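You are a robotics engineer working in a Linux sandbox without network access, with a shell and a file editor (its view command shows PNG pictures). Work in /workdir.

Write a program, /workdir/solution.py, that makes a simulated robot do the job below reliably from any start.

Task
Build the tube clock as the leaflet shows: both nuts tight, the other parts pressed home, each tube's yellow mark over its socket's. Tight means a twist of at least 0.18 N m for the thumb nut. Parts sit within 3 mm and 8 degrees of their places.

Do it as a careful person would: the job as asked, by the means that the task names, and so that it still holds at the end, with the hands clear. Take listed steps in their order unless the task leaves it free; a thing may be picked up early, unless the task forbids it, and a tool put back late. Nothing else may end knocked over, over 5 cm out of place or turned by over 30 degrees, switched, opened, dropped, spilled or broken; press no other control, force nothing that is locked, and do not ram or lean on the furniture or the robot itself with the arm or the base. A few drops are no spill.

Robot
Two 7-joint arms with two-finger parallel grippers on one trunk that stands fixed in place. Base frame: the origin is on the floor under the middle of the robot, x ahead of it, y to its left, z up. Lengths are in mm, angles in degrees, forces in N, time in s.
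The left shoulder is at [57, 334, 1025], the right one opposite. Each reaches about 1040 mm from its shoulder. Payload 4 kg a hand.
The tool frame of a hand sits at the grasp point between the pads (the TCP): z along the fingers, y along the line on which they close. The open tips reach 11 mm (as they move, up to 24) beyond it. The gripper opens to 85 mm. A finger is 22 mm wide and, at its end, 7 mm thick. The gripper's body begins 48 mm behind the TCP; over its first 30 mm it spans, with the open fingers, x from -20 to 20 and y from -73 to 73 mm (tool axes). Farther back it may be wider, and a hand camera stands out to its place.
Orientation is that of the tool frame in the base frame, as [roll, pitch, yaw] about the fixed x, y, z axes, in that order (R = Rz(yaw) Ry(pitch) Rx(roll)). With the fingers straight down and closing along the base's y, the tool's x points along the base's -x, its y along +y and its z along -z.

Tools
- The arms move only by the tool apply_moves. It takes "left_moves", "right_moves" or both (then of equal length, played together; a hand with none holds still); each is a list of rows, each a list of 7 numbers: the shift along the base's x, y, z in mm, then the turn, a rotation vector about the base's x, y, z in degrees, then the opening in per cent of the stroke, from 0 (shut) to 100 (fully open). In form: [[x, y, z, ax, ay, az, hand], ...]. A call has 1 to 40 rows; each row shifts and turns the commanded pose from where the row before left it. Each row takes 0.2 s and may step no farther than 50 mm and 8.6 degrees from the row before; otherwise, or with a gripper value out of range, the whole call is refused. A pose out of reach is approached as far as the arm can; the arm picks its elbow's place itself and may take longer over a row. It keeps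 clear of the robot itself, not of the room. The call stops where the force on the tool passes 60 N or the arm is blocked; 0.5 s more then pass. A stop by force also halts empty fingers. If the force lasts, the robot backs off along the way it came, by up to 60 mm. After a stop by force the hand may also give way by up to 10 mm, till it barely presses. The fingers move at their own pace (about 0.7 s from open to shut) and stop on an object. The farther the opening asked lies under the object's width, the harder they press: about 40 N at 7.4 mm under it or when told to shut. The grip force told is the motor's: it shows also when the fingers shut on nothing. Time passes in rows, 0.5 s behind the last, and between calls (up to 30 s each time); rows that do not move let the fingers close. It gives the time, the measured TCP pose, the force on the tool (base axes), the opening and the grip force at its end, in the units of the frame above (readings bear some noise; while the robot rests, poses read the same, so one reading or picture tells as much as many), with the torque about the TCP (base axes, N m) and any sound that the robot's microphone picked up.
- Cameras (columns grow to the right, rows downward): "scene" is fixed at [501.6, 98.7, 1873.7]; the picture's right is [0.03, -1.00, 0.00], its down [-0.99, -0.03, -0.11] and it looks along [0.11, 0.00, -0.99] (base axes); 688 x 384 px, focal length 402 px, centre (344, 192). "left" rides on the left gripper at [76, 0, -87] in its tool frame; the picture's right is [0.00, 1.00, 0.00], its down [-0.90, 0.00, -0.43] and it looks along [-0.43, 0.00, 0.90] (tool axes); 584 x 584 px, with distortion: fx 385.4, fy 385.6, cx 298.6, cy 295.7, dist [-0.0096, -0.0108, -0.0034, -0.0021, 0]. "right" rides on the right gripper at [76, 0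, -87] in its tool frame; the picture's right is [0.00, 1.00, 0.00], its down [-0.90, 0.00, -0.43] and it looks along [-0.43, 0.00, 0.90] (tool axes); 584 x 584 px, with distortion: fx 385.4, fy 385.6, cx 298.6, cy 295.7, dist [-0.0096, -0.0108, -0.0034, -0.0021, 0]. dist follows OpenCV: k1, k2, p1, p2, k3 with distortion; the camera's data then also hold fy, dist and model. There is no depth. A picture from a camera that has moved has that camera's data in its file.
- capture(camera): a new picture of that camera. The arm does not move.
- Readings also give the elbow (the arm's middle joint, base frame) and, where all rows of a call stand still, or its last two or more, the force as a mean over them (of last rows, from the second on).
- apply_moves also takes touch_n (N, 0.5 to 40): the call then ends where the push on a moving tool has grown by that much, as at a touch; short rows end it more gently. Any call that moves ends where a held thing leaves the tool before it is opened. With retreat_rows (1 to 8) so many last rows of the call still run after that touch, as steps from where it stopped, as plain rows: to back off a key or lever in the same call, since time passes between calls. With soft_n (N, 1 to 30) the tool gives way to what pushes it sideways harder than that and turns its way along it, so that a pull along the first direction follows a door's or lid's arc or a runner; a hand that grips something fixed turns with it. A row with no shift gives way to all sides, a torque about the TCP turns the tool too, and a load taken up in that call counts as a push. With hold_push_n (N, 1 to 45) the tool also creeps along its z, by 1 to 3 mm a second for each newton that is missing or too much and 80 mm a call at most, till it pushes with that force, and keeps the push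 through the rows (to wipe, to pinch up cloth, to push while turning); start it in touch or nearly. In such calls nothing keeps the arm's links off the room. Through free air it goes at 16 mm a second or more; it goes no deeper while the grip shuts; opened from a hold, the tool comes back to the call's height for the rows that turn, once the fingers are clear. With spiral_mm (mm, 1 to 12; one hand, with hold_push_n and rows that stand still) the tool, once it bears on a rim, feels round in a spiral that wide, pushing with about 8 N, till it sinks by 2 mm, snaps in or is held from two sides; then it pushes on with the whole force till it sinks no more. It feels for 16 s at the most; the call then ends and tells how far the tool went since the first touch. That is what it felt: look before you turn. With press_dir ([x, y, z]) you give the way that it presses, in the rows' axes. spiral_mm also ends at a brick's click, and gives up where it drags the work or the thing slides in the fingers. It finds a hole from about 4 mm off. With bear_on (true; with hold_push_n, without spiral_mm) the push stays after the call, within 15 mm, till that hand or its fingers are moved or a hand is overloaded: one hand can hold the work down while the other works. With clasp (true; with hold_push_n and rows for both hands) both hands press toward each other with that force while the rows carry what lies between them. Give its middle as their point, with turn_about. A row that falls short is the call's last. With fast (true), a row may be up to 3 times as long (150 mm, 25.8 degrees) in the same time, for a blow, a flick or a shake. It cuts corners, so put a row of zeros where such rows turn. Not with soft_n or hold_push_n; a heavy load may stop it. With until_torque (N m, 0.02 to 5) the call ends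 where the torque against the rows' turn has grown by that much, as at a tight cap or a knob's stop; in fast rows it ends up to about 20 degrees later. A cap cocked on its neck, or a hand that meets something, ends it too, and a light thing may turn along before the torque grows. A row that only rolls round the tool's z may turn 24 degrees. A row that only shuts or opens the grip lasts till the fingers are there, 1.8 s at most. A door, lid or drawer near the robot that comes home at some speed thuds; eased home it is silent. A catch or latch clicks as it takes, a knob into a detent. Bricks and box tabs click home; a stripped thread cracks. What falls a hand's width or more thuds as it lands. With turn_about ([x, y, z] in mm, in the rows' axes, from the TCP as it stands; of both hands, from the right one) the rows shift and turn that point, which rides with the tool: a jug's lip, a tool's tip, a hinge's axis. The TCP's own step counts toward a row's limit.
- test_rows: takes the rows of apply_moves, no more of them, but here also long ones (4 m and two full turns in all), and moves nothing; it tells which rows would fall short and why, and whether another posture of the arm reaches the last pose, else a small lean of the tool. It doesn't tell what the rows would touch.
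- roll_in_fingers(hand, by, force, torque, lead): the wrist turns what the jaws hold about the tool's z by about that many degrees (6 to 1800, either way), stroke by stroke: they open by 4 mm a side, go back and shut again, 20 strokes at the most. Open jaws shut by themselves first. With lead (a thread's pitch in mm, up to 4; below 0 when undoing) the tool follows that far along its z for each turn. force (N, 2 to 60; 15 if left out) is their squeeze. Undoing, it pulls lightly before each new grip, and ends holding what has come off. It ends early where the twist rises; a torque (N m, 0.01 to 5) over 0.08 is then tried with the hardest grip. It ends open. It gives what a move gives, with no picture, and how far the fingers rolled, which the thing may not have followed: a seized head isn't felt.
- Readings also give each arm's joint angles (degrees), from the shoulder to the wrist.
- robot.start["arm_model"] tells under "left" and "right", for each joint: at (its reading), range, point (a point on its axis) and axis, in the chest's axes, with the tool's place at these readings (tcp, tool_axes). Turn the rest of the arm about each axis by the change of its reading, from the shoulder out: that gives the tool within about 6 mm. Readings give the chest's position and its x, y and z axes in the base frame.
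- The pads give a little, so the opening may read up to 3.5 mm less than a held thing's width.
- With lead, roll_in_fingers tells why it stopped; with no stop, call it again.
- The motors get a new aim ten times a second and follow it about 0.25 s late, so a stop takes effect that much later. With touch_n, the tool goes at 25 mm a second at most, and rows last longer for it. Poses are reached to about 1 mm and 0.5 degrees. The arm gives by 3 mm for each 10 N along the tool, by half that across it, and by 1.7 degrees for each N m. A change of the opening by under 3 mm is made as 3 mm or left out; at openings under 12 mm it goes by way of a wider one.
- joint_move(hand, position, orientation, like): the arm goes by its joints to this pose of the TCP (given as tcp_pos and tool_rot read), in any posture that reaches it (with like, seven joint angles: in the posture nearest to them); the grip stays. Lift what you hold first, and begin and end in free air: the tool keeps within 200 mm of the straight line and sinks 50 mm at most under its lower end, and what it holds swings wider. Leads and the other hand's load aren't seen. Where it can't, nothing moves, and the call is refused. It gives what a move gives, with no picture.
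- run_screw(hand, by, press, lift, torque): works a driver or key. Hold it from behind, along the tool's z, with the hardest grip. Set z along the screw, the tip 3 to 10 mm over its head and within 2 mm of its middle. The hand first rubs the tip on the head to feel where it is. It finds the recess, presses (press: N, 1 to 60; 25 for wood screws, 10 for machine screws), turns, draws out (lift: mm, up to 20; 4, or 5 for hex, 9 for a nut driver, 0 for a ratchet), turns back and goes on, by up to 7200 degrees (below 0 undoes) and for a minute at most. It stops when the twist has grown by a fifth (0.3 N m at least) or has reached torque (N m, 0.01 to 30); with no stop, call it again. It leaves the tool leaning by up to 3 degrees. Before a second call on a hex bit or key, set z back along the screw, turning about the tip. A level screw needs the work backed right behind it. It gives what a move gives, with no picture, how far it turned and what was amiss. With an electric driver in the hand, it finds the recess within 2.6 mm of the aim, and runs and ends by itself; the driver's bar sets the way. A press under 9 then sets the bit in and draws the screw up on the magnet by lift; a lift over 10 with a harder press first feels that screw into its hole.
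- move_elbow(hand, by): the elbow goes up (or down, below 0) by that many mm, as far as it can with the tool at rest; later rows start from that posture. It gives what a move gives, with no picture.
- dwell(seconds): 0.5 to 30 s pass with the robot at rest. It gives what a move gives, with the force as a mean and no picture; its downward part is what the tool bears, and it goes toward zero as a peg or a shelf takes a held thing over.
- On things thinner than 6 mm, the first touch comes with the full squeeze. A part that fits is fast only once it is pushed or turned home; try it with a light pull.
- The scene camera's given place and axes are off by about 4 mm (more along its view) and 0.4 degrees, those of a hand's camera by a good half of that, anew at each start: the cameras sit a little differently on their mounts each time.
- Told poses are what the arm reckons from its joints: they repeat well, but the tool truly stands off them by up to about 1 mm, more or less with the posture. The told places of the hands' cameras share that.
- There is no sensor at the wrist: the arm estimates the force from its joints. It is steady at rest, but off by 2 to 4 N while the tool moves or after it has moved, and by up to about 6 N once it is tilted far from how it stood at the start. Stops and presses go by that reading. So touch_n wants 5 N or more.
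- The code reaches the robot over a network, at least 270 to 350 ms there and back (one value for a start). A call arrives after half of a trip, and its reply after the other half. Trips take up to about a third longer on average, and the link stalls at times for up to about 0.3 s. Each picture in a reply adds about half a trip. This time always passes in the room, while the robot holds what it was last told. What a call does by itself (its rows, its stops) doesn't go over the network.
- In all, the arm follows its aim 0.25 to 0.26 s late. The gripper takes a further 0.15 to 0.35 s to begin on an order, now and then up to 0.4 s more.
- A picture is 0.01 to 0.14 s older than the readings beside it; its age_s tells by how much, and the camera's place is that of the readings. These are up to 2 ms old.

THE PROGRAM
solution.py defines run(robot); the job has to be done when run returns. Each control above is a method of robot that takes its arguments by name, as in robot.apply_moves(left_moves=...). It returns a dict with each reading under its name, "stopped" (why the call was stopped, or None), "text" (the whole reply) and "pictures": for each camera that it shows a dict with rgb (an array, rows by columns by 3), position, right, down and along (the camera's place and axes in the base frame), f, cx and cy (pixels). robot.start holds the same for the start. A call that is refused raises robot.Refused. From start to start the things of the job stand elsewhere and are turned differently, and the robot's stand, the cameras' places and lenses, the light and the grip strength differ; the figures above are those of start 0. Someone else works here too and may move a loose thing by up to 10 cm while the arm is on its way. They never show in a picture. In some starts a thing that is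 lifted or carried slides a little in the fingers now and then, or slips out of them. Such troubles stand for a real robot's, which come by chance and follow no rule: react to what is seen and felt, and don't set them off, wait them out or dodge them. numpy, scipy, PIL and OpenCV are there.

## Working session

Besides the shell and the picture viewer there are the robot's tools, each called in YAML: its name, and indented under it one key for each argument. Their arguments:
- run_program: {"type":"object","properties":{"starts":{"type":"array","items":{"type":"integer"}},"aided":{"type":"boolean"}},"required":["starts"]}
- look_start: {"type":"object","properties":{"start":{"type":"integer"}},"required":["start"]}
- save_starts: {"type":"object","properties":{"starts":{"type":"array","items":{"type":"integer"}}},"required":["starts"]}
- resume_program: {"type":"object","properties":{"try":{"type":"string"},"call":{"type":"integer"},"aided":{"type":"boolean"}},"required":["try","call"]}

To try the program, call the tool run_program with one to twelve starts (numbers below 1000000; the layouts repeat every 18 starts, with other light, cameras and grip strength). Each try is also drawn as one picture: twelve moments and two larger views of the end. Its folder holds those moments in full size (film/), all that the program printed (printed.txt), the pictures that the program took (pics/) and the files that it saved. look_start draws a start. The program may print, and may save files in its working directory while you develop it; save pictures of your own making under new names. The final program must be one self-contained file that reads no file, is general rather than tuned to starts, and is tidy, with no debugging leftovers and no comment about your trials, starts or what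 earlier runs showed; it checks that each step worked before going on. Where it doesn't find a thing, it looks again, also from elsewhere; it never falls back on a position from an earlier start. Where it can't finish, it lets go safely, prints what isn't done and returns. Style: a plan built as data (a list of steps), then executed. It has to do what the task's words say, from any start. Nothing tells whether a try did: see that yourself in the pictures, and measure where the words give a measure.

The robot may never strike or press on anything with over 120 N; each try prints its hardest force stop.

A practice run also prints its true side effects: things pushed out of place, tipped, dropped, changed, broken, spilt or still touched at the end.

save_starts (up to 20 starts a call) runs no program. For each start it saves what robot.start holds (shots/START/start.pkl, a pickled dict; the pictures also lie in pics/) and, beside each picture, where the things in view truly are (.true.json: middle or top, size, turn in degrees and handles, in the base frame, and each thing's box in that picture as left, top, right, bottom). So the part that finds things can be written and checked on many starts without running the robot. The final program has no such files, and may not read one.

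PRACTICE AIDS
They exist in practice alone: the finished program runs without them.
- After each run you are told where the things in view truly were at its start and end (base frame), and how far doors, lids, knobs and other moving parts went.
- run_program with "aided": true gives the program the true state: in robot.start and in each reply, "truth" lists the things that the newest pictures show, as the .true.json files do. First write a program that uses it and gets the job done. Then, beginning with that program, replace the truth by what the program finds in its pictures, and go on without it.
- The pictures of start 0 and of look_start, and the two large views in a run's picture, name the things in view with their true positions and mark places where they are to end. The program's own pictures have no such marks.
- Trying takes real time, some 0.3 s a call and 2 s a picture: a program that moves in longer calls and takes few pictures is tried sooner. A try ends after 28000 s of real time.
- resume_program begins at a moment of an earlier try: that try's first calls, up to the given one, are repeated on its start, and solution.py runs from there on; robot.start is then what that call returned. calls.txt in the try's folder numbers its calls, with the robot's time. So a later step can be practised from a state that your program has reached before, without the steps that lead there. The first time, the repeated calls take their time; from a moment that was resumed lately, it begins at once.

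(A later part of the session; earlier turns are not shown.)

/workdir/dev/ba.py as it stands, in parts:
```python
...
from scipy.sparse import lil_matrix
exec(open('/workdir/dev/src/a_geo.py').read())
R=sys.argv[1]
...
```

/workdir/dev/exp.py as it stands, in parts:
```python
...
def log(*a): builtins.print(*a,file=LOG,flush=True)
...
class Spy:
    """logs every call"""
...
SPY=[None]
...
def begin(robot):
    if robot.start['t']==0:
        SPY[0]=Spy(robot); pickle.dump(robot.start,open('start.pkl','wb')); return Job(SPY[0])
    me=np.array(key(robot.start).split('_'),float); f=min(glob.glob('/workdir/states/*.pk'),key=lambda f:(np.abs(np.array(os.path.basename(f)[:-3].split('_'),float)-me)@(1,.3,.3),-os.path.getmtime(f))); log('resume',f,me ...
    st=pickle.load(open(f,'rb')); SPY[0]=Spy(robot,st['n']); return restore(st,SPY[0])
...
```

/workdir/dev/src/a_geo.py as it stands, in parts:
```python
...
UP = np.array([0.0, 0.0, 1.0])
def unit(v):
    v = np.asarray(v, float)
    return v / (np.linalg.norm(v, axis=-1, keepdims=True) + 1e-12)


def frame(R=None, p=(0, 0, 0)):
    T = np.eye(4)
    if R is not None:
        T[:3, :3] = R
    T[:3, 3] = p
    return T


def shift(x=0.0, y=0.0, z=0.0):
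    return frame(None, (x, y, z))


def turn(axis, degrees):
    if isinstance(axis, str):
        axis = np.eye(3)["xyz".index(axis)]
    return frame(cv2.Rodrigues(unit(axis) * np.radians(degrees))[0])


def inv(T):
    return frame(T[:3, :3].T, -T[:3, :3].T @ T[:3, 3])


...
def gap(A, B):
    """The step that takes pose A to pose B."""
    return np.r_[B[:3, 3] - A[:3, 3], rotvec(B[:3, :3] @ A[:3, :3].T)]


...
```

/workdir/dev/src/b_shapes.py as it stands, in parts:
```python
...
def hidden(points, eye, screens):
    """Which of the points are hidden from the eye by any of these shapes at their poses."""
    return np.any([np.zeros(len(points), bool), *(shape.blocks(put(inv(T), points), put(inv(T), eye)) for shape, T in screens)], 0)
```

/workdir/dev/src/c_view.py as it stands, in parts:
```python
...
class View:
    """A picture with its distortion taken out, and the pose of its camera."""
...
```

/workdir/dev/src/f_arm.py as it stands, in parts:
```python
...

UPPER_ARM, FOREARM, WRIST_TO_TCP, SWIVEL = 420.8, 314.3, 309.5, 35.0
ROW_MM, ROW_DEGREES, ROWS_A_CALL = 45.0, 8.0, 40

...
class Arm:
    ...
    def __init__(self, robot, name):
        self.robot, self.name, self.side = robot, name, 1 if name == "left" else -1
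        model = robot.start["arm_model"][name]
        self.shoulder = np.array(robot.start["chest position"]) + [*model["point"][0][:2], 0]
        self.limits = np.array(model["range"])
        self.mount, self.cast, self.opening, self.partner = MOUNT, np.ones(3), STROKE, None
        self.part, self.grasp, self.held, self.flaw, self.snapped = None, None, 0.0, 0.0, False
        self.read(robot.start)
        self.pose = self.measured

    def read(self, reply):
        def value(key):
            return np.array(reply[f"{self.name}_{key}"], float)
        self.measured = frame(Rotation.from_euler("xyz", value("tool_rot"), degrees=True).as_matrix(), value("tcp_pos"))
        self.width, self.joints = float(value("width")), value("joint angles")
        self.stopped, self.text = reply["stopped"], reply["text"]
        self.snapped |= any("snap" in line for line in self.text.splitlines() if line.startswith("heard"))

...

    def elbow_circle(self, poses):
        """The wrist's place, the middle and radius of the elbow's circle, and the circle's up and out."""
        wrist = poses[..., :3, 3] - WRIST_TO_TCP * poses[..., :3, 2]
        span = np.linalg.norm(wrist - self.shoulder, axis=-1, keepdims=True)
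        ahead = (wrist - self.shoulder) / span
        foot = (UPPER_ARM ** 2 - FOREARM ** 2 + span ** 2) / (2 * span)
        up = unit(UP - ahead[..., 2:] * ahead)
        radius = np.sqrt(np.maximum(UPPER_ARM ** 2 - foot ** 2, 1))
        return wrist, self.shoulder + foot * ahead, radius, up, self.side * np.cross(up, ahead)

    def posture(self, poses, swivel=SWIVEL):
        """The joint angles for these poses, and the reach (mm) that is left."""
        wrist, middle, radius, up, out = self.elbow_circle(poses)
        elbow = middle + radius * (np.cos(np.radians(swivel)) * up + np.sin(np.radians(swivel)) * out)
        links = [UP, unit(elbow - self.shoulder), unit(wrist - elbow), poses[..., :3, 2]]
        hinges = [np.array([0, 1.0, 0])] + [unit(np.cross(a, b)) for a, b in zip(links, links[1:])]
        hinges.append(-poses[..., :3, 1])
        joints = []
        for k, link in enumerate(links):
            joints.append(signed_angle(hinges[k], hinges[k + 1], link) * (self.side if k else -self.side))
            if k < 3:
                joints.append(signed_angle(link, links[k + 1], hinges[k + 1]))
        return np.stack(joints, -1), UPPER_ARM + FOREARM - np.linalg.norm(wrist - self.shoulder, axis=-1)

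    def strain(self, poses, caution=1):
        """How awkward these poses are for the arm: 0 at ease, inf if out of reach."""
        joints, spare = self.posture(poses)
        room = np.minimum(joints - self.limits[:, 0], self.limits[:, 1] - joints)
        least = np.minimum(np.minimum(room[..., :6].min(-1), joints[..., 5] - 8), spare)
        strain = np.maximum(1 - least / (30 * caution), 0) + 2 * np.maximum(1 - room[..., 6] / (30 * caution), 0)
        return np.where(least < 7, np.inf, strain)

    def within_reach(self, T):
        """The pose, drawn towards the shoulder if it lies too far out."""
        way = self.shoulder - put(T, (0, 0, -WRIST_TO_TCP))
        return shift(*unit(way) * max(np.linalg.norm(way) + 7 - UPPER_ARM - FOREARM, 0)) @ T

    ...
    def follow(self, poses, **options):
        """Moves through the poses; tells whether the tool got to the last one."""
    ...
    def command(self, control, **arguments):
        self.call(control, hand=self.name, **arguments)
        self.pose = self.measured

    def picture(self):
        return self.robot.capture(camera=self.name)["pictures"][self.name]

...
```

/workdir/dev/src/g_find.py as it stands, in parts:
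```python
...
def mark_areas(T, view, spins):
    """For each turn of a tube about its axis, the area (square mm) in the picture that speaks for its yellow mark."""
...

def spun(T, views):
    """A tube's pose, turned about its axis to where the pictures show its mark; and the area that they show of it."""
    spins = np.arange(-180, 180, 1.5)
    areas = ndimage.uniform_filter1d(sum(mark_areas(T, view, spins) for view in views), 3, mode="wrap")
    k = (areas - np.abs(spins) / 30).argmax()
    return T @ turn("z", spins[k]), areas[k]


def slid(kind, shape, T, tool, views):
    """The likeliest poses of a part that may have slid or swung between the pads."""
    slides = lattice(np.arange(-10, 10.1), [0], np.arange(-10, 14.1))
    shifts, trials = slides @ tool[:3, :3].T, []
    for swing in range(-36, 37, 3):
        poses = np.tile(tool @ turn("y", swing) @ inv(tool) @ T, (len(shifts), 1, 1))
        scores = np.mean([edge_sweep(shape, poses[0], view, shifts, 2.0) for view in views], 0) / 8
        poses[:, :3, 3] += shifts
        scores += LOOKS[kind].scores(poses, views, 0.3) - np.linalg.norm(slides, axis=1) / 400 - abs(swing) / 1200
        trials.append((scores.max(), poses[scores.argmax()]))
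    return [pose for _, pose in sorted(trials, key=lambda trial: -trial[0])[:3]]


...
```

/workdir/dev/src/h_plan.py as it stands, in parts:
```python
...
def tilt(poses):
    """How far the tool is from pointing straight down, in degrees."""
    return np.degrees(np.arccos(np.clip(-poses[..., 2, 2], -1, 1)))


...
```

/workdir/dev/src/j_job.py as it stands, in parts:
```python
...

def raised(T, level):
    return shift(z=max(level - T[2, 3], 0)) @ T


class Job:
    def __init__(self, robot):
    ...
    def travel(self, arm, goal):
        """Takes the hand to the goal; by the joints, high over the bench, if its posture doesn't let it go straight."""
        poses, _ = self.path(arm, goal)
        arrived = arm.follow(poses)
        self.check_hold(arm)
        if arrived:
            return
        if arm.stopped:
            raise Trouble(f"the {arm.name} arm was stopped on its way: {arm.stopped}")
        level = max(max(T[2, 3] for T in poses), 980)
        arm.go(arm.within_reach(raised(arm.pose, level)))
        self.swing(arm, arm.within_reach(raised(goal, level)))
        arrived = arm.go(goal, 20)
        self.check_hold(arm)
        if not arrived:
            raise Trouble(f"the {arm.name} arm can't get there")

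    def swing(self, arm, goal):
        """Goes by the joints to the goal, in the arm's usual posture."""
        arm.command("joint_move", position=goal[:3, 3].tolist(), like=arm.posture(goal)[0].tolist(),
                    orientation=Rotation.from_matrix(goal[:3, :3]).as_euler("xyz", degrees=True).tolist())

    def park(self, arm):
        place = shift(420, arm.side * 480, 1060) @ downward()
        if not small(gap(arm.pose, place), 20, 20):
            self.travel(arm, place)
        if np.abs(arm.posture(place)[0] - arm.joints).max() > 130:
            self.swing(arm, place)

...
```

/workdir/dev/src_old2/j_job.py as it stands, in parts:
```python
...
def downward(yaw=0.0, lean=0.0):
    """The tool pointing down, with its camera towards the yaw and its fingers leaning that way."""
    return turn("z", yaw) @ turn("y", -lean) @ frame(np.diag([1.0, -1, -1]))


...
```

```bash
cd /workdir; python - <<'E'
p='dev/src/f_arm.py'; s=open(p).read()
s=s.replace('''        model = robot.start["arm_model"][name]
        self.shoulder = np.array(robot.start["chest position"]) + [*model["point"][0][:2], 0]
        self.limits = np.array(model["range"])
''','''        self.model = {key: np.array(value) for key, value in robot.start["arm_model"][name].items()}
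        self.chest = np.array(robot.start["chest position"])
        self.shoulder = self.chest + self.model["point"][0] * (1, 1, 0)
        self.limits = np.clip(self.model["range"].T, -EASY_JOINTS, EASY_JOINTS).T
''')
s=s.replace('''UPPER_ARM, FOREARM, WRIST_TO_TCP, SWIVEL = 420.8, 314.3, 309.5, 35.0
''','''UPPER_ARM, FOREARM, WRIST_TO_TCP = 420.8, 314.3, 309.5
SWIVEL, SWIVEL_RANGE, EASY_JOINTS = np.radians(35), np.radians((-35, 70)), np.array([180, 180, 180, 180, 120, 180, 180])
''')
i=s.index("    def elbow_circle"); j=s.index("        hinges = [np.array([0, 1.0, 0])]")
s=s[:i]+'''    def pose_at(self, joints):
        """The tool's pose at these joint angles."""
        T = shift(*self.chest)
        for point, axis, by in zip(self.model["point"], self.model["axis"], joints - self.model["at"]):
            T = T @ shift(*point) @ turn(axis, by) @ shift(*-point)
        return T @ frame(self.model["tool_axes"].T, self.model["tcp"])

    def skeleton(self, poses, straightest=False):
        """The elbow's and the wrist's places, with the elbow as it usually is or where it leaves the wrist least bent."""
        wrist = poses[..., :3, 3] - WRIST_TO_TCP * poses[..., :3, 2]
        span = np.linalg.norm(wrist - self.shoulder, axis=-1, keepdims=True)
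        ahead = (wrist - self.shoulder) / span
        foot = (UPPER_ARM ** 2 - FOREARM ** 2 + span ** 2) / (2 * span)
        up = unit(UP - ahead[..., 2:] * ahead)
        out, swivel = self.side * np.cross(up, ahead), SWIVEL
        if straightest:
            swivel = np.clip(np.arctan2(*(-(poses[..., :3, 2] * way).sum(-1, keepdims=True) for way in (out, up))), *SWIVEL_RANGE)
        radius = np.sqrt(np.maximum(UPPER_ARM ** 2 - foot ** 2, 1))
        return self.shoulder + foot * ahead + radius * (np.cos(swivel) * up + np.sin(swivel) * out), wrist

    def posture(self, poses):
        """The joint angles for these poses, and the reach (mm) that is left."""
        elbow, wrist = self.skeleton(poses)
        links = [UP, unit(elbow - self.shoulder), unit(wrist - elbow), poses[..., :3, 2]]
'''+s[j:]
s=s.replace('''        joints, spare = self.posture(poses)
        room = np.minimum(joints - self.limits[:, 0], self.limits[:, 1] - joints)
        least = np.minimum(np.minimum(room[..., :6].min(-1), joints[..., 5] - 8), spare)
''','''        (joints, spare), (elbow, wrist) = self.posture(poses), self.skeleton(poses, True)
        bend = np.degrees(np.arccos(np.clip((unit(wrist - elbow) * poses[..., :3, 2]).sum(-1), -1, 1)))
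        room = np.minimum(joints - self.limits[:, 0], self.limits[:, 1] - joints)
        least = np.minimum(np.minimum(room[..., :6].min(-1), bend - 8), spare)
''')
s=s.replace('''    def picture(self):''','''    def swing(self, goal):
        """Goes by the joints to the goal, in the arm's usual posture; in stages if it can't be done at once."""
        def move(T, like):
            self.command("joint_move", position=T[:3, 3].tolist(), like=like.tolist(),
                         orientation=Rotation.from_matrix(T[:3, :3]).as_euler("xyz", degrees=True).tolist())
        usual = self.posture(goal)[0]
        try:
            move(goal, usual)
        except Trouble:
            for joints in np.linspace(self.joints, usual, 5)[1:-1]:
                move(self.within_reach(raised(self.pose_at(joints), goal[2, 3])), joints)
            move(goal, usual)

    def picture(self):''')
open(p,'w').write(s)
p='dev/src/j_job.py'; s=open(p).read()
i=s.index("    def swing(self"); j=s.index("    def park(")
s=s[:i]+s[j:]
s=s.replace("self.swing(arm, ","arm.swing(")
s=s.replace('''def raised(T, level):
    return shift(z=max(level - T[2, 3], 0)) @ T


''','')
open(p,'w').write(s)
p='dev/src/a_geo.py'; s=open(p).read()
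s=s.replace('''def inv(T):''','''def raised(T, level):
    return shift(z=max(level - T[2, 3], 0)) @ T


def inv(T):''')
open(p,'w').write(s)
E
grep -n "elbow_circle\|swivel" dev/src/*.py | grep -v f_arm; cat > solution.py <<'E'
exec(open('/workdir/dev/exp.py').read())
def run(robot):
    job=begin(robot)
    for arm in job.arms: job.park(arm)
    for arm in job.arms:
        log('FK',gap(arm.pose_at(arm.joints),arm.measured).round(1))
        s=arm.side
        for tail in ([172,-30,169],[-87,-58,174],[120,-70,-100]):
            goal=shift(570,s*50,980)@downward(-90*s,45)
            job.travel(arm,goal); log('usual',arm.posture(goal)[0].round(),arm.joints)
            want=arm.joints.copy(); want[4:]=tail
            try:
                for joints in np.linspace(arm.joints,want,6)[1:]:
                    T=arm.within_reach(raised(arm.pose_at(joints),980))
                    arm.command("joint_move", position=T[:3, 3].tolist(), like=joints.tolist(),orientation=Rotation.from_matrix(T[:3, :3]).as_euler("xyz", degrees=True).tolist())
                log('-- flipped; back')
                arm.swing(goal)
            except Trouble as t: log('TROUBLE',t)
            try: job.park(arm)
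            except Trouble as t: log('TROUBLE',t)
E
```

```text
(no output)
```

run_program:
  starts: [1]
  aided: true

```text
start 1: the program ran to its end; ended at 198 s after 50 calls; force stops 0; side effects: none; picture: runs/020_start1/film.png
truly, at the start (base frame, mm): cover plate middle [667.0, -320.0, 776.0], turned -90.0 degrees; driver module middle [510.0, -372.0, 770.0], turned -93.0 degrees; timer module middle [522.0, -251.0, 769.0], turned -93.0 degrees; power module middle [547.0, -469.0, 769.0], turned -126.0 degrees; thumb nut middle [503.0, -129.0, 769.0], turned -89.0 degrees; setting knob middle [568.0, -326.0, 770.0], turned 87.0 degrees; colon lamp middle [512.0, 164.0, 793.0], turned -90.0 degrees; thumb nut middle [496.0, -49.0, 769.0], turned -153.0 degrees; setting knob middle [457.0, -429.0, 770.0], turned -117.0 degrees; colon lamp middle [582.0, 164.0, 793.0], turned -90.0 degrees; number tube middle [682.0, 143.0, 772.0], turned -144.0 degrees; number tube middle [640.0, 208.0, 772.0], turned -135.0 degrees; number tube middle [515.0, 4.0, 772.0], turned 98.0 degrees; number tube middle [628.0, 282.0, 772.0], turned -57.0 degrees; number tube middle [520.0, 86.0, 772.0], turned -158.0 degrees; number tube middle [679.0, 275.0, 772.0], turned -91.0 degrees
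truly, at the end (base frame, mm): cover plate middle [667.0, -320.0, 776.0], turned -90.0 degrees; driver module middle [510.0, -372.0, 770.0], turned -93.0 degrees; timer module middle [522.0, -251.0, 769.0], turned -93.0 degrees; power module middle [547.0, -469.0, 769.0], turned -126.0 degrees; thumb nut middle [503.0, -129.0, 769.0], turned -89.0 degrees; setting knob middle [568.0, -326.0, 770.0], turned 87.0 degrees; colon lamp middle [512.0, 164.0, 793.0], turned -90.0 degrees; thumb nut middle [496.0, -49.0, 769.0], turned -153.0 degrees; setting knob middle [457.0, -429.0, 770.0], turned -117.0 degrees; colon lamp middle [582.0, 164.0, 793.0], turned -90.0 degrees; number tube middle [682.0, 143.0, 772.0], turned -144.0 degrees; number tube middle [640.0, 208.0, 772.0], turned -135.0 degrees; number tube middle [515.0, 4.0, 772.0], turned 98.0 degrees; number tube middle [628.0, 282.0, 772.0], turned -57.0 degrees; number tube middle [520.0, 86.0, 772.0], turned -158.0 degrees; number tube middle [679.0, 275.0, 772.0], turned -91.0 degrees
```

```bash
cd /workdir; cut -c1-150 runs/020_start1/log.txt | sed 's/ F \[[^]]*\] w [0-9.]* [0-9]*//'
```

```text
1 apply l [418.9, 480.4, 1060.0] J [-3, 91, 0, 78, 22] t 5
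2 apply r [420.9, -480.6, 1059.3] J [-14, 91, 3, 78, 20] t 11
FK [-0.4  0.3 -0.1 -0.   0.   0.1]
3 apply l [568.7, 49.3, 979.8] J [-38, 85, -25, 51, 92] t 14
usual [-21.  45. -51.  86. -14.  49.  83.] [-14.8  41.7 -37.8  85.3 -25.4  51.1  91.8]
4 joint l [676.4, 161.3, 980.8] J [-33, 81, 6, 42, 112] t 17
5 joint l [781.4, 200.6, 984.6] J [-38, 85, 53, 19, 123] t 20
6 joint l [812.6, 147.3, 1051.4] J [-36, 85, 92, 1, 138] t 23
7 joint l [760.4, 81.6, 1042.6] J [-36, 85, 131, -15, 154] t 26
8 joint l [682.8, 102.9, 980.1] J [-36, 84, 170, -32, 170] t 29
-- flipped; back
9 joint l [569.8, 49.9, 980.2] J [-50, 85, -13, 49, 83] t 40
10 apply l [421.3, 479.7, 1058.6] J [-15, 90, 3, 78, 19] t 44
11 apply l [568.5, 50.7, 980.8] J [-49, 85, -14, 49, 83] t 48
usual [-21.  45. -51.  86. -14.  49.  83.] [-20.6  45.6 -49.4  85.2 -14.   48.6  83.3]
12 joint l [679.8, 34.4, 1033.4] J [-51, 85, -27, 27, 100] t 50
13 joint l [778.0, 84.4, 1069.2] J [-51, 85, -36, 5, 113] t 52
14 joint l [836.5, 182.1, 1073.3] J [-47, 85, -56, -14, 135] t 54
15 joint l [835.5, 296.0, 1044.5] J [-44, 85, -74, -34, 154] t 57
16 joint l [769.8, 397.2, 1001.0] J [-47, 86, -88, -56, 174] t 60
-- flipped; back
17 joint l [570.7, 49.9, 980.0] J [-50, 85, -13, 48, 83] t 66
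18 apply l [419.8, 479.3, 1059.7] J [-15, 90, 3, 78, 20] t 70
19 apply l [569.2, 50.5, 980.1] J [-49, 85, -13, 49, 83] t 74
usual [-21.  45. -51.  86. -14.  49.  83.] [-20.2  45.8 -49.3  84.6 -13.4  49.4  82.9]
20 joint l [709.5, 107.2, 979.9] J [-50, 84, 13, 27, 46] t 77
21 joint l [799.4, 107.3, 1067.7] J [-49, 85, 30, 1, 19] t 81
22 joint l [783.9, 45.3, 1177.4] J [-50, 85, 66, -22, -26] t 84
23 joint l [662.4, -25.4, 1225.3] J [-48, 85, 92, -47, -63] t 87
24 joint l [493.3, -30.6, 1186.5] J [-51, 85, 121, -69, -100] t 90
-- flipped; back
25 joint l [569.9, 49.8, 980.4] J [-51, 85, -12, 48, 82] t 100
26 apply l [420.7, 479.5, 1059.1] J [-16, 90, 3, 78, 20] t 104
FK [ 0.1  0.1 -0.3 -0.   0.   0.1]
27 apply r [570.7, -49.1, 979.2] J [-48, 84, -15, 49, 84] t 108
usual [-21.  45. -51.  86. -14.  49.  82.] [-19.4  45.5 -47.9  84.4 -14.9  49.4  84.3]
28 joint r [688.8, -140.9, 980.5] J [-47, 81, 17, 38, 104] t 111
29 joint r [786.9, -166.2, 1000.5] J [-47, 84, 58, 17, 119] t 114
30 joint r [807.3, -115.4, 1067.5] J [-47, 84, 98, 1, 134] t 117
31 joint r [751.3, -53.4, 1065.0] J [-46, 84, 132, -15, 154] t 120
32 joint r [675.7, -67.8, 986.1] J [-47, 84, 171, -30, 169] t 123
-- flipped; back
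33 joint r [570.3, -49.9, 980.1] J [-51, 85, -12, 48, 82] t 133
34 apply r [419.3, -480.4, 1058.8] J [-16, 91, 3, 78, 19] t 137
35 apply r [569.2, -50.9, 978.9] J [-50, 85, -13, 48, 82] t 142
usual [-21.  45. -51.  86. -14.  49.  82.] [-20.6  45.8 -49.8  85.2 -13.   48.5  82.4]
36 joint r [678.2, -32.7, 1032.6] J [-51, 86, -26, 27, 100] t 144
37 joint r [777.0, -80.7, 1069.5] J [-50, 85, -39, 6, 115] t 146
38 joint r [836.0, -177.8, 1073.2] J [-47, 85, -54, -14, 133] t 148
39 joint r [835.1, -293.1, 1044.0] J [-52, 85, -71, -38, 156] t 151
40 joint r [769.2, -393.7, 999.4] J [-47, 85, -89, -56, 174] t 153
-- flipped; back
41 joint r [570.0, -49.9, 979.8] J [-49, 85, -14, 49, 83] t 159
42 apply r [421.1, -479.8, 1060.4] J [-14, 90, 3, 78, 20] t 163
43 apply r [569.6, -50.3, 979.9] J [-49, 85, -14, 49, 83] t 168
usual [-21.  45. -51.  86. -14.  49.  82.] [-20.4  45.7 -49.3  85.  -13.8  48.7  83.2]
44 joint r [709.7, -108.1, 979.6] J [-49, 84, 12, 26, 47] t 170
45 joint r [797.8, -107.9, 1067.4] J [-49, 85, 28, 1, 22] t 174
46 joint r [781.8, -46.5, 1176.7] J [-50, 85, 67, -22, -27] t 177
47 joint r [661.0, 25.0, 1223.5] J [-48, 85, 92, -47, -63] t 180
48 joint r [491.6, 29.1, 1184.9] J [-51, 85, 121, -69, -100] t 183
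-- flipped; back
49 joint r [570.2, -49.8, 979.9] J [-50, 85, -13, 48, 83] t 193
50 apply r [419.5, -479.6, 1060.5] J [-14, 90, 3, 78, 20] t 198
```

```bash
cd /workdir; sed -n '108,116p' runs/019_start1/calls.txt | cut -c1-150; cat > solution.py <<'E'
exec(open('/workdir/dev/exp.py').read())
def run(robot):
    SPY[0]=Spy(robot); job=Job(SPY[0]); arm=job.arms[0]; arm.opening=0
    arm.model={k:np.array(v) for k,v in pickle.load(open('/workdir/runs/019_start1/start.pkl','rb'))['arm_model']['left'].items()}
    log(arm.joints,arm.measured.round(2),gap(arm.pose_at(arm.joints),arm.measured))
    goal=raised(View(pickle.load(open('/workdir/runs/019_start1/c101.pkl','rb'))['pic']).told@inv(MOUNT),980)
    log(arm.posture(goal)[0],goal)
    arm.swing(goal)
E
python - <<'E'
p='/workdir/dev/src/g_find.py'; s=open(p).read()
i=s.index("def spun(T"); j=s.index("def slid(")
s=s[:i]+'''def spun(T, views):
    """A tube's pose, turned about its axis to where the pictures show its mark; and the area that they show of it."""
    spins, areas = np.arange(-180, 180, 1.5), 0
    ring = put(T, [put(turn("z", spin), MARK.centre) for spin in spins])
    for view in views:
        seen = mark_areas(T, view, spins)
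        screened = ndimage.maximum_filter1d(hidden(ring, view.eye, view.screens), 21, mode="wrap")
        areas += np.where(seen > 0, seen, 0.3 * seen * ~screened)
    areas = ndimage.uniform_filter1d(areas, 3, mode="wrap")
    k = (areas - np.abs(spins) / 30).argmax()
    return T @ turn("z", spins[k]), areas[k]


'''+s[j:]
open(p,'w').write(s)
E
```

```text
108 269.9 s capture
109 270.5 s capture
110 272.9 s apply_moves
111 277.7 s apply_moves
112 287.3 s apply_moves
113 288.8 s apply_moves
114 290.2 s apply_moves
115 291.9 s apply_moves
116 292.9 s apply_moves
```

resume_program:
  try: "019_start1"
  call: 113
  aided: true

```text
start 1: the program crashed; ended at 293 s after 3 calls; force stops 0; side effects: nx tube2 is still touched; picture: runs/021_start1/film.png
truly, at the start (base frame, mm): cover plate middle [667.0, -320.0, 776.0], turned -90.0 degrees; driver module middle [510.0, -372.0, 770.0], turned -93.0 degrees; timer module middle [522.0, -251.0, 769.0], turned -93.0 degrees; power module middle [547.0, -469.0, 769.0], turned -126.0 degrees; thumb nut middle [503.0, -129.0, 769.0], turned -89.0 degrees; setting knob middle [568.0, -326.0, 770.0], turned 87.0 degrees; colon lamp middle [512.0, 164.0, 793.0], turned -90.0 degrees; thumb nut middle [496.0, -49.0, 769.0], turned -153.0 degrees; setting knob middle [457.0, -429.0, 770.0], turned -117.0 degrees; colon lamp middle [582.0, 164.0, 793.0], turned -90.0 degrees; number tube middle [682.0, 143.0, 772.0], turned -144.0 degrees; number tube middle [640.0, 208.0, 772.0], turned -135.0 degrees; number tube middle [515.0, 4.0, 772.0], turned 98.0 degrees; number tube middle [628.0, 282.0, 772.0], turned -57.0 degrees; number tube middle [520.0, 86.0, 772.0], turned -158.0 degrees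; number tube middle [679.0, 275.0, 772.0], turned -91.0 degrees
truly, at the end (base frame, mm): cover plate middle [667.0, -320.0, 776.0], turned -90.0 degrees; driver module middle [633.0, 14.0, 802.0], turned -89.0 degrees; timer module middle [522.0, -251.0, 769.0], turned -93.0 degrees; power module middle [547.0, -469.0, 769.0], turned -126.0 degrees; thumb nut middle [503.0, -129.0, 769.0], turned -89.0 degrees; setting knob middle [568.0, -326.0, 770.0], turned 87.0 degrees; colon lamp middle [512.0, 164.0, 793.0], turned -90.0 degrees; thumb nut middle [496.0, -49.0, 769.0], turned -153.0 degrees; setting knob middle [457.0, -429.0, 770.0], turned -117.0 degrees; colon lamp middle [582.0, 164.0, 793.0], turned -90.0 degrees; number tube middle [683.0, 141.0, 772.0], turned -62.0 degrees; number tube middle [774.0, 60.0, 1024.0], turned 138.0 degrees; number tube middle [514.0, 4.0, 772.0], turned 179.0 degrees; number tube middle [626.0, 281.0, 772.0], turned -139.0 degrees; number tube middle [520.0, 85.0, 772.0], turned -76.0 degrees; number tube middle [677.0, 275.0, 772.0], turned -173.0 degrees
^^^^^^^^^^^^^^^^^^^^^^^^^^
                 orientation=Rotation.from_matrix(T[:3, :3]).as_euler("xyz", degrees=True).tolist())
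                 ^^^^^^^^^^^^^^^^^^^^^^^^^^^^^^^^^^^^^^^^^^^^^^^^^^^^^^^^^^^^^^^^^^^^^^^^^^^^^^^^^^^
  File "/workdir/dev/src/f_arm.py", line 140, in command
    self.call(control, hand=self.name, **arguments)
    ~~~~~~~~~^^^^^^^^^^^^^^^^^^^^^^^^^^^^^^^^^^^^^^
  File "/workdir/dev/src/f_arm.py", line 54, in call
    raise Trouble(f"the {self.name} arm refused a move: {refusal}") from refusal
<run_path>.Trouble: the left arm refused a move: it found no way there; nothing moved

During handling of the above exception, another exception occurred:

Traceback (most recent call last):
  File "/workdir/dev/src/f_arm.py", line 52, in call
    reply = getattr(self.robot, control)(**arguments)
  File "<string>", line 13, in f
Refused: it found no way there; nothing moved

The above exception was the direct cause of the following exception:

Traceback (most recent call last):
  File "solution.py", line 8, in run
    arm.swing(goal)
    ~~~~~~~~~^^^^^^
  File "/workdir/dev/src/f_arm.py", line 153, in swing
    move(self.within_reach(raised(self.pose_at(joints), goal[2, 3])), joints)
    ~~~~^^^^^^^^^^^^^^^^^^^^^^^^^^^^^^^^^^^^^^^^^^^^^^^^^^^^^^^^^^^^^^^^^^^^^
  File "/workdir/dev/src/f_arm.py", line 146, in move
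    self.command("joint_move", position=T[:3, 3].tolist(), like=like.tolist(),
    ~~~~~~~~~~~~^^^^^^^^^^^^^^^^^^^^^^^^^^^^^^^^^^^^^^^^^^^^^^^^^^^^^^^^^^^^^^
  File "/workdir/dev/src/f_arm.py", line 140, in command
    self.call(control, hand=self.name, **arguments)
    ~~~~~~~~~^^^^^^^^^^^^^^^^^^^^^^^^^^^^^^^^^^^^^^
  File "/workdir/dev/src/f_arm.py", line 54, in call
    raise Trouble(f"the {self.name} arm refused a move: {refusal}") from refusal
<run_path>.Trouble: the left arm refused a move: it found no way there; nothing moved
```

```bash
cd /workdir; cut -c1-150 runs/021*/log.txt
```

```text
[-28.2  53.3 -64.2  95.6 171.8 -29.6 168.8] [[  0.99   0.04   0.11 566.5 ]
 [  0.11  -0.58  -0.81  19.8 ]
 [  0.03   0.82  -0.58 979.5 ]
 [  0.     0.     0.     1.  ]] [ 0.14  0.06 -0.1   0.01 -0.01  0.08]
[-16.25  53.1  -43.88  67.38 -15.66  74.65  70.23] [[  0.27  -0.93  -0.26 570.69]
 [ -0.71  -0.    -0.71  74.45]
 [  0.65   0.38  -0.66 980.  ]
 [  0.     0.     0.     1.  ]]
1 joint_move REFUSED it found no way there; nothing moved
2 joint l [758.3, 64.6, 1042.4] F [1.0, 2.6, 0.3] w 20.4 33 J [-60, 89, 128, -3, 142] t 293
3 joint_move REFUSED it found no way there; nothing moved
```

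```bash
cd /workdir; cat > solution.py <<'E'
exec(open('/workdir/dev/exp.py').read())
def run(robot):
    SPY[0]=Spy(robot); job=Job(SPY[0]); arm=job.arms[0]; arm.opening=0
    arm.model={k:np.array(v) for k,v in pickle.load(open('/workdir/runs/019_start1/start.pkl','rb'))['arm_model']['left'].items()}
    goal=raised(View(pickle.load(open('/workdir/runs/019_start1/c101.pkl','rb'))['pic']).told@inv(MOUNT),980)
    usual=arm.posture(goal)[0]
    line=np.linspace(arm.joints,usual,41)[1:]
    poses=[arm.pose_at(j) for j in line]
    for j,T in zip(line[3::4],poses[3::4]): log(j.round(),T[:3,3].round(),tilt(T).round())
    log(SPY[0].test_rows(left_moves=[[*map(float,gap(arm.pose,goal)),0]])['text'])
    for k in range(0,40,10):
        log(arm.follow([raised(T,980) for T in poses[k:k+10]]),line[k+9].round(),arm.joints)
E
```

```text
(no output)
```

resume_program:
  try: "019_start1"
  call: 113

```text
start 1: the program ran to its end; ended at 301 s after 5 calls; force stops 0; side effects: nx tube2 is still touched; picture: runs/022_start1/film.png
truly, at the start (base frame, mm): cover plate middle [667.0, -320.0, 776.0], turned -90.0 degrees; driver module middle [510.0, -372.0, 770.0], turned -93.0 degrees; timer module middle [522.0, -251.0, 769.0], turned -93.0 degrees; power module middle [547.0, -469.0, 769.0], turned -126.0 degrees; thumb nut middle [503.0, -129.0, 769.0], turned -89.0 degrees; setting knob middle [568.0, -326.0, 770.0], turned 87.0 degrees; colon lamp middle [512.0, 164.0, 793.0], turned -90.0 degrees; thumb nut middle [496.0, -49.0, 769.0], turned -153.0 degrees; setting knob middle [457.0, -429.0, 770.0], turned -117.0 degrees; colon lamp middle [582.0, 164.0, 793.0], turned -90.0 degrees; number tube middle [682.0, 143.0, 772.0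], turned -144.0 degrees; number tube middle [640.0, 208.0, 772.0], turned -135.0 degrees; number tube middle [515.0, 4.0, 772.0], turned 98.0 degrees; number tube middle [628.0, 282.0, 772.0], turned -57.0 degrees; number tube middle [520.0, 86.0, 772.0], turned -158.0 degrees; number tube middle [679.0, 275.0, 772.0], turned -91.0 degrees
truly, at the end (base frame, mm): cover plate middle [667.0, -320.0, 776.0], turned -90.0 degrees; driver module middle [633.0, 14.0, 802.0], turned -89.0 degrees; timer module middle [522.0, -251.0, 769.0], turned -93.0 degrees; power module middle [547.0, -469.0, 769.0], turned -126.0 degrees; thumb nut middle [503.0, -129.0, 769.0], turned -89.0 degrees; setting knob middle [568.0, -326.0, 770.0], turned 87.0 degrees; colon lamp middle [512.0, 164.0, 793.0], turned -90.0 degrees; thumb nut middle [496.0, -49.0, 769.0], turned -153.0 degrees; setting knob middle [457.0, -429.0, 770.0], turned -117.0 degrees; number tube middle [562.0, 54.0, 982.0], turned 56.0 degrees; number tube middle [514.0, 4.0, 772.0], turned 179.0 degrees; number tube middle [626.0, 281.0, 772.0], turned -139.0 degrees; number tube middle [520.0, 85.0, 772.0], turned -76.0 degrees; clock base middle [608.0, -49.0, 799.0], turned -88.0 degrees; project board middle [582.0, -50.0, 762.0], turned -90.0 degrees; blue press top middle [581.0, -543.0, 850.0], turned to 0.0 degrees (shut 0.0, open 20.0)
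truly, parts that move: blue press top turns from 0 (shut) to 20 (open) degrees: 0 at the start, 0 to 0 on the way, 0 at the end; battery charger lid turns from 0 (shut) to 125 (open) degrees: -0 at the start, -0 to -0 on the way, -0 at the end
```

```bash
cd /workdir; cut -c1-250 runs/022*/log.txt
```

```text
[-27.  53. -62.  93. 153. -19. 159.] [ 645.   14. 1021.] 64.0
[-26.  53. -60.  90. 134.  -9. 149.] [ 724.   41. 1042.] 68.0
[-25.  53. -58.  87. 116.   2. 139.] [ 785.   91. 1037.] 66.0
[-23.  53. -56.  84.  97.  12. 129.] [ 817.  148. 1009.] 60.0
[-22.  53. -54.  81.  78.  23. 120.] [816. 195. 968.] 50.0
[-21.  53. -52.  79.  59.  33. 110.] [784. 218. 925.] 38.0
[-20.  53. -50.  76.  41.  43. 100.] [731. 212. 896.] 26.0
[-19.  53. -48.  73.  22.  54.  90.] [669. 179. 893.] 22.0
[-17.  53. -46.  70.   3.  64.  80.] [611. 128. 923.] 32.0
[-16.  53. -44.  67. -16.  75.  70.] [565.  75. 987.] 49.0
1 test left hand would fall short: row 1 (row 1: joint 5, 7 at its end (1 is at the shoulder); short by 49.0 mm and 70.0 degrees; another posture of the arm reaches the last pose)
left hand would fall short: row 1 (row 1: joint 5, 7 at its end (1 is at the shoulder); short by 49.0 mm and 70.0 degrees; another posture of the arm reaches the last pose)
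2 apply l [757.5, 64.4, 1043.0] F [0.3, 4.7, 0.3] w 20.4 33 J [-61, 89, 136, -2, 134] t 292
True [-25.  53. -59.  89. 125.  -4. 144.] [-25.9  54.2 -61.1  88.9 136.5  -1.9 133.9]
3 apply l [815.7, 195.0, 981.2] F [1.9, 2.7, 0.8] w 20.4 33 J [14, 82, 111, -22, 55] t 295
True [-22.  53. -54.  81.  78.  23. 120.] [ 13.1  40.3  13.8  82.2 110.6 -21.5  55.1]
4 apply l [700.2, 198.9, 979.9] F [1.7, 2.2, 0.2] w 20.4 32 J [50, 68, 126, -73, -35] t 298
True [-19.  53. -49.  74.  31.  49.  95.] [ 27.9  44.7  49.7  68.2 125.9 -73.1 -35.4]
5 apply l [564.2, 75.7, 988.0] F [-1.3, 2.7, -0.7] w 20.4 33 J [39, 69, 112, -103, -80] t 301
True [-16.  53. -44.  67. -16.  75.  70.] [  22.2   49.4   39.2   69.3  111.6 -102.7  -80.5]
```

```bash
cd /workdir; cat > solution.py <<'E'
exec(open('/workdir/dev/exp.py').read())
def run(robot):
    SPY[0]=Spy(robot); job=Job(SPY[0]); arm=job.arms[0]; arm.opening=0
    arm.model={k:np.array(v) for k,v in pickle.load(open('/workdir/runs/019_start1/start.pkl','rb'))['arm_model']['left'].items()}
    def move(T,like):
        try: arm.command("joint_move", position=T[:3, 3].tolist(), like=like.tolist(),orientation=Rotation.from_matrix(T[:3, :3]).as_euler("xyz", degrees=True).tolist()); return True
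        except Trouble: return False
    J0=arm.joints; P0=arm.pose
    for p in [(420,480,1060),(560,250,1000),(600,100,980),(500,300,1100)]:
        T=shift(*p)@downward(); log(p)
        if move(T,arm.posture(T)[0]):
            if not move(P0,J0):
                for joints in np.linspace(arm.joints,J0,7)[1:]: move(raised(arm.pose_at(joints),979),joints)
E
```

```text
(no output)
```

resume_program:
  try: "019_start1"
  call: 113

```text
start 1: the program ran to its end; ended at 290 s after 4 calls; force stops 0; side effects: nx tube2 is still touched; picture: runs/023_start1/film.png
truly, at the start (base frame, mm): cover plate middle [667.0, -320.0, 776.0], turned -90.0 degrees; driver module middle [510.0, -372.0, 770.0], turned -93.0 degrees; timer module middle [522.0, -251.0, 769.0], turned -93.0 degrees; power module middle [547.0, -469.0, 769.0], turned -126.0 degrees; thumb nut middle [503.0, -129.0, 769.0], turned -89.0 degrees; setting knob middle [568.0, -326.0, 770.0], turned 87.0 degrees; colon lamp middle [512.0, 164.0, 793.0], turned -90.0 degrees; thumb nut middle [496.0, -49.0, 769.0], turned -153.0 degrees; setting knob middle [457.0, -429.0, 770.0], turned -117.0 degrees; colon lamp middle [582.0, 164.0, 793.0], turned -90.0 degrees; number tube middle [682.0, 143.0, 772.0], turned -144.0 degrees; number tube middle [640.0, 208.0, 772.0], turned -135.0 degrees; number tube middle [515.0, 4.0, 772.0], turned 98.0 degrees; number tube middle [628.0, 282.0, 772.0], turned -57.0 degrees; number tube middle [520.0, 86.0, 772.0], turned -158.0 degrees; number tube middle [679.0, 275.0, 772.0], turned -91.0 degrees
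truly, at the end (base frame, mm): cover plate middle [667.0, -320.0, 776.0], turned -90.0 degrees; driver module middle [633.0, 14.0, 802.0], turned -89.0 degrees; timer module middle [522.0, -251.0, 769.0], turned -93.0 degrees; power module middle [547.0, -469.0, 769.0], turned -126.0 degrees; thumb nut middle [503.0, -129.0, 769.0], turned -89.0 degrees; setting knob middle [568.0, -326.0, 770.0], turned 87.0 degrees; colon lamp middle [512.0, 164.0, 793.0], turned -90.0 degrees; thumb nut middle [496.0, -49.0, 769.0], turned -153.0 degrees; setting knob middle [457.0, -429.0, 770.0], turned -117.0 degrees; number tube middle [683.0, 141.0, 772.0], turned -62.0 degrees; number tube middle [583.0, 6.0, 969.0], turned 94.0 degrees; number tube middle [514.0, 4.0, 772.0], turned 179.0 degrees; number tube middle [520.0, 85.0, 772.0], turned -76.0 degrees; number tube middle [677.0, 275.0, 772.0], turned -173.0 degrees; clock base middle [608.0, -49.0, 799.0], turned -88.0 degrees; project board middle [582.0, -50.0, 762.0], turned -90.0 degrees
```

```bash
cd /workdir; cut -c1-250 runs/023*/log.txt
```

```text
(420, 480, 1060)
1 joint_move REFUSED it found no way there; nothing moved
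(560, 250, 1000)
2 joint_move REFUSED it found no way there; nothing moved
(600, 100, 980)
3 joint_move REFUSED it found no way there; nothing moved
(500, 300, 1100)
4 joint_move REFUSED it found no way there; nothing moved
```

```bash
cd /workdir; cat > solution.py <<'E'
exec(open('/workdir/dev/exp.py').read())
def run(robot):
    SPY[0]=Spy(robot); job=Job(SPY[0]); arm=job.arms[0]; arm.opening=0
    arm.model={k:np.array(v) for k,v in pickle.load(open('/workdir/runs/019_start1/start.pkl','rb'))['arm_model']['left'].items()}
    def move(T,like):
        try: arm.command("joint_move", position=T[:3, 3].tolist(), like=like.tolist(),orientation=Rotation.from_matrix(T[:3, :3]).as_euler("xyz", degrees=True).tolist()); return True
        except Trouble: return False
    J0=arm.joints; P0=arm.pose
    T=shift(420,480,1060)@downward()
    for joints in np.linspace(arm.joints,arm.posture(T)[0],9)[1:]:
        P=arm.pose_at(joints); log(joints.round(),P[:3,3].round(),tilt(P).round()); move(P,joints)
    log('back')
    for joints in np.linspace(arm.joints,J0,5)[1:]:
        P=arm.pose_at(joints); log(joints.round(),P[:3,3].round(),tilt(P).round()); move(P,joints)
E
```

```text
(no output)
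```

resume_program:
  try: "019_start1"
  call: 113

```text
start 1: the program ran to its end; ended at 315 s after 12 calls; force stops 0; side effects: nx tube2 is still touched; picture: runs/024_start1/film.png
truly, at the start (base frame, mm): cover plate middle [667.0, -320.0, 776.0], turned -90.0 degrees; driver module middle [510.0, -372.0, 770.0], turned -93.0 degrees; timer module middle [522.0, -251.0, 769.0], turned -93.0 degrees; power module middle [547.0, -469.0, 769.0], turned -126.0 degrees; thumb nut middle [503.0, -129.0, 769.0], turned -89.0 degrees; setting knob middle [568.0, -326.0, 770.0], turned 87.0 degrees; colon lamp middle [512.0, 164.0, 793.0], turned -90.0 degrees; thumb nut middle [496.0, -49.0, 769.0], turned -153.0 degrees; setting knob middle [457.0, -429.0, 770.0], turned -117.0 degrees; colon lamp middle [582.0, 164.0, 793.0], turned -90.0 degrees; number tube middle [682.0, 143.0, 772.0], turned -144.0 degrees; number tube middle [640.0, 208.0, 772.0], turned -135.0 degrees; number tube middle [515.0, 4.0, 772.0], turned 98.0 degrees; number tube middle [628.0, 282.0, 772.0], turned -57.0 degrees; number tube middle [520.0, 86.0, 772.0], turned -158.0 degrees; number tube middle [679.0, 275.0, 772.0], turned -91.0 degrees
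truly, at the end (base frame, mm): cover plate middle [667.0, -320.0, 776.0], turned -90.0 degrees; driver module middle [633.0, 14.0, 802.0], turned -89.0 degrees; timer module middle [522.0, -251.0, 769.0], turned -93.0 degrees; power module middle [547.0, -469.0, 769.0], turned -126.0 degrees; thumb nut middle [503.0, -129.0, 769.0], turned -89.0 degrees; setting knob middle [568.0, -326.0, 770.0], turned 87.0 degrees; colon lamp middle [512.0, 164.0, 793.0], turned -90.0 degrees; thumb nut middle [496.0, -49.0, 769.0], turned -153.0 degrees; setting knob middle [457.0, -429.0, 770.0], turned -117.0 degrees; colon lamp middle [582.0, 164.0, 793.0], turned -90.0 degrees; number tube middle [683.0, 141.0, 772.0], turned -62.0 degrees; number tube middle [777.0, 401.0, 1119.0], turned -169.0 degrees; number tube middle [514.0, 4.0, 772.0], turned 179.0 degrees; number tube middle [626.0, 281.0, 772.0], turned -139.0 degrees; number tube middle [520.0, 85.0, 772.0], turned -76.0 degrees; number tube middle [677.0, 275.0, 772.0], turned -173.0 degrees
truly, parts that move: blue press top turns from 0 (shut) to 20 (open) degrees: 0 at the start, 0 to 0 on the way, 0 at the end
```

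```bash
cd /workdir; cut -c1-250 runs/024*/log.txt
```

```text
[-34.  50. -66.  95. 154. -15. 147.] [ 667.   64. 1060.] 65.0
1 joint l [666.7, 64.0, 1059.8] F [-1.0, 2.5, -1.6] w 20.4 33 J [-65, 95, 152, -16, 149] t 291
[-40.  46. -68.  94. 135.  -1. 125.] [ 746.  160. 1118.] 71.0
2 joint l [745.3, 159.6, 1118.2] F [2.5, 3.7, -1.1] w 20.4 33 J [-68, 95, 131, -1, 130] t 294
[-46.  43. -69.  94. 117.  13. 104.] [ 782.  284. 1145.] 70.0
3 joint l [781.8, 283.1, 1145.2] F [1.2, 2.1, -0.6] w 20.4 32 J [-68, 94, 119, 12, 101] t 296
[-51.  40. -71.  93.  99.  27.  82.] [ 766.  405. 1141.] 64.0
4 joint l [765.9, 404.4, 1140.1] F [2.4, 2.5, 0.0] w 20.4 33 J [-72, 94, 99, 28, 82] t 298
[-57.  36. -73.  93.  80.  41.  60.] [ 705.  494. 1114.] 52.0
5 joint l [704.5, 493.3, 1114.4] F [1.9, 1.5, -0.4] w 20.4 33 J [-71, 93, 79, 40, 61] t 300
[-63.  33. -75.  92.  62.  56.  38.] [ 612.  535. 1082.] 37.0
6 joint l [612.1, 534.3, 1082.5] F [1.1, 1.9, 1.0] w 20.4 32 J [-72, 92, 60, 54, 40] t 302
[-69.  29. -76.  92.  44.  70.  17.] [ 508.  523. 1061.] 19.0
7 joint l [508.3, 522.5, 1060.8] F [2.3, 1.7, 3.0] w 20.4 32 J [-74, 92, 42, 69, 18] t 305
[-75.  26. -78.  91.  26.  84.  -5.] [ 408.  471. 1065.] 0.0
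8 joint l [408.4, 470.3, 1065.8] F [0.8, -0.2, -0.1] w 20.4 33 J [-75, 91, 24, 83, -3] t 307
back
[-63.  31. -73.  92.  61.  55.  40.] [ 609.  538. 1082.] 37.0
9 joint l [608.5, 537.7, 1082.1] F [2.1, 0.7, -0.4] w 20.4 33 J [-74, 92, 62, 56, 39] t 310
[-51.  39. -70.  93.  98.  27.  83.] [ 765.  408. 1139.] 63.0
10 joint l [765.1, 407.3, 1138.9] F [2.1, 2.6, -0.2] w 20.4 32 J [-66, 93, 96, 24, 83] t 314
[-40.  46. -67.  95. 135.  -2. 126.] [ 745.  162. 1116.] 70.0
11 joint_move REFUSED it found no way there; nothing moved
[-28.  53. -64.  96. 172. -30. 169.] [566.  20. 980.] 55.0
12 joint_move REFUSED it found no way there; nothing moved
```

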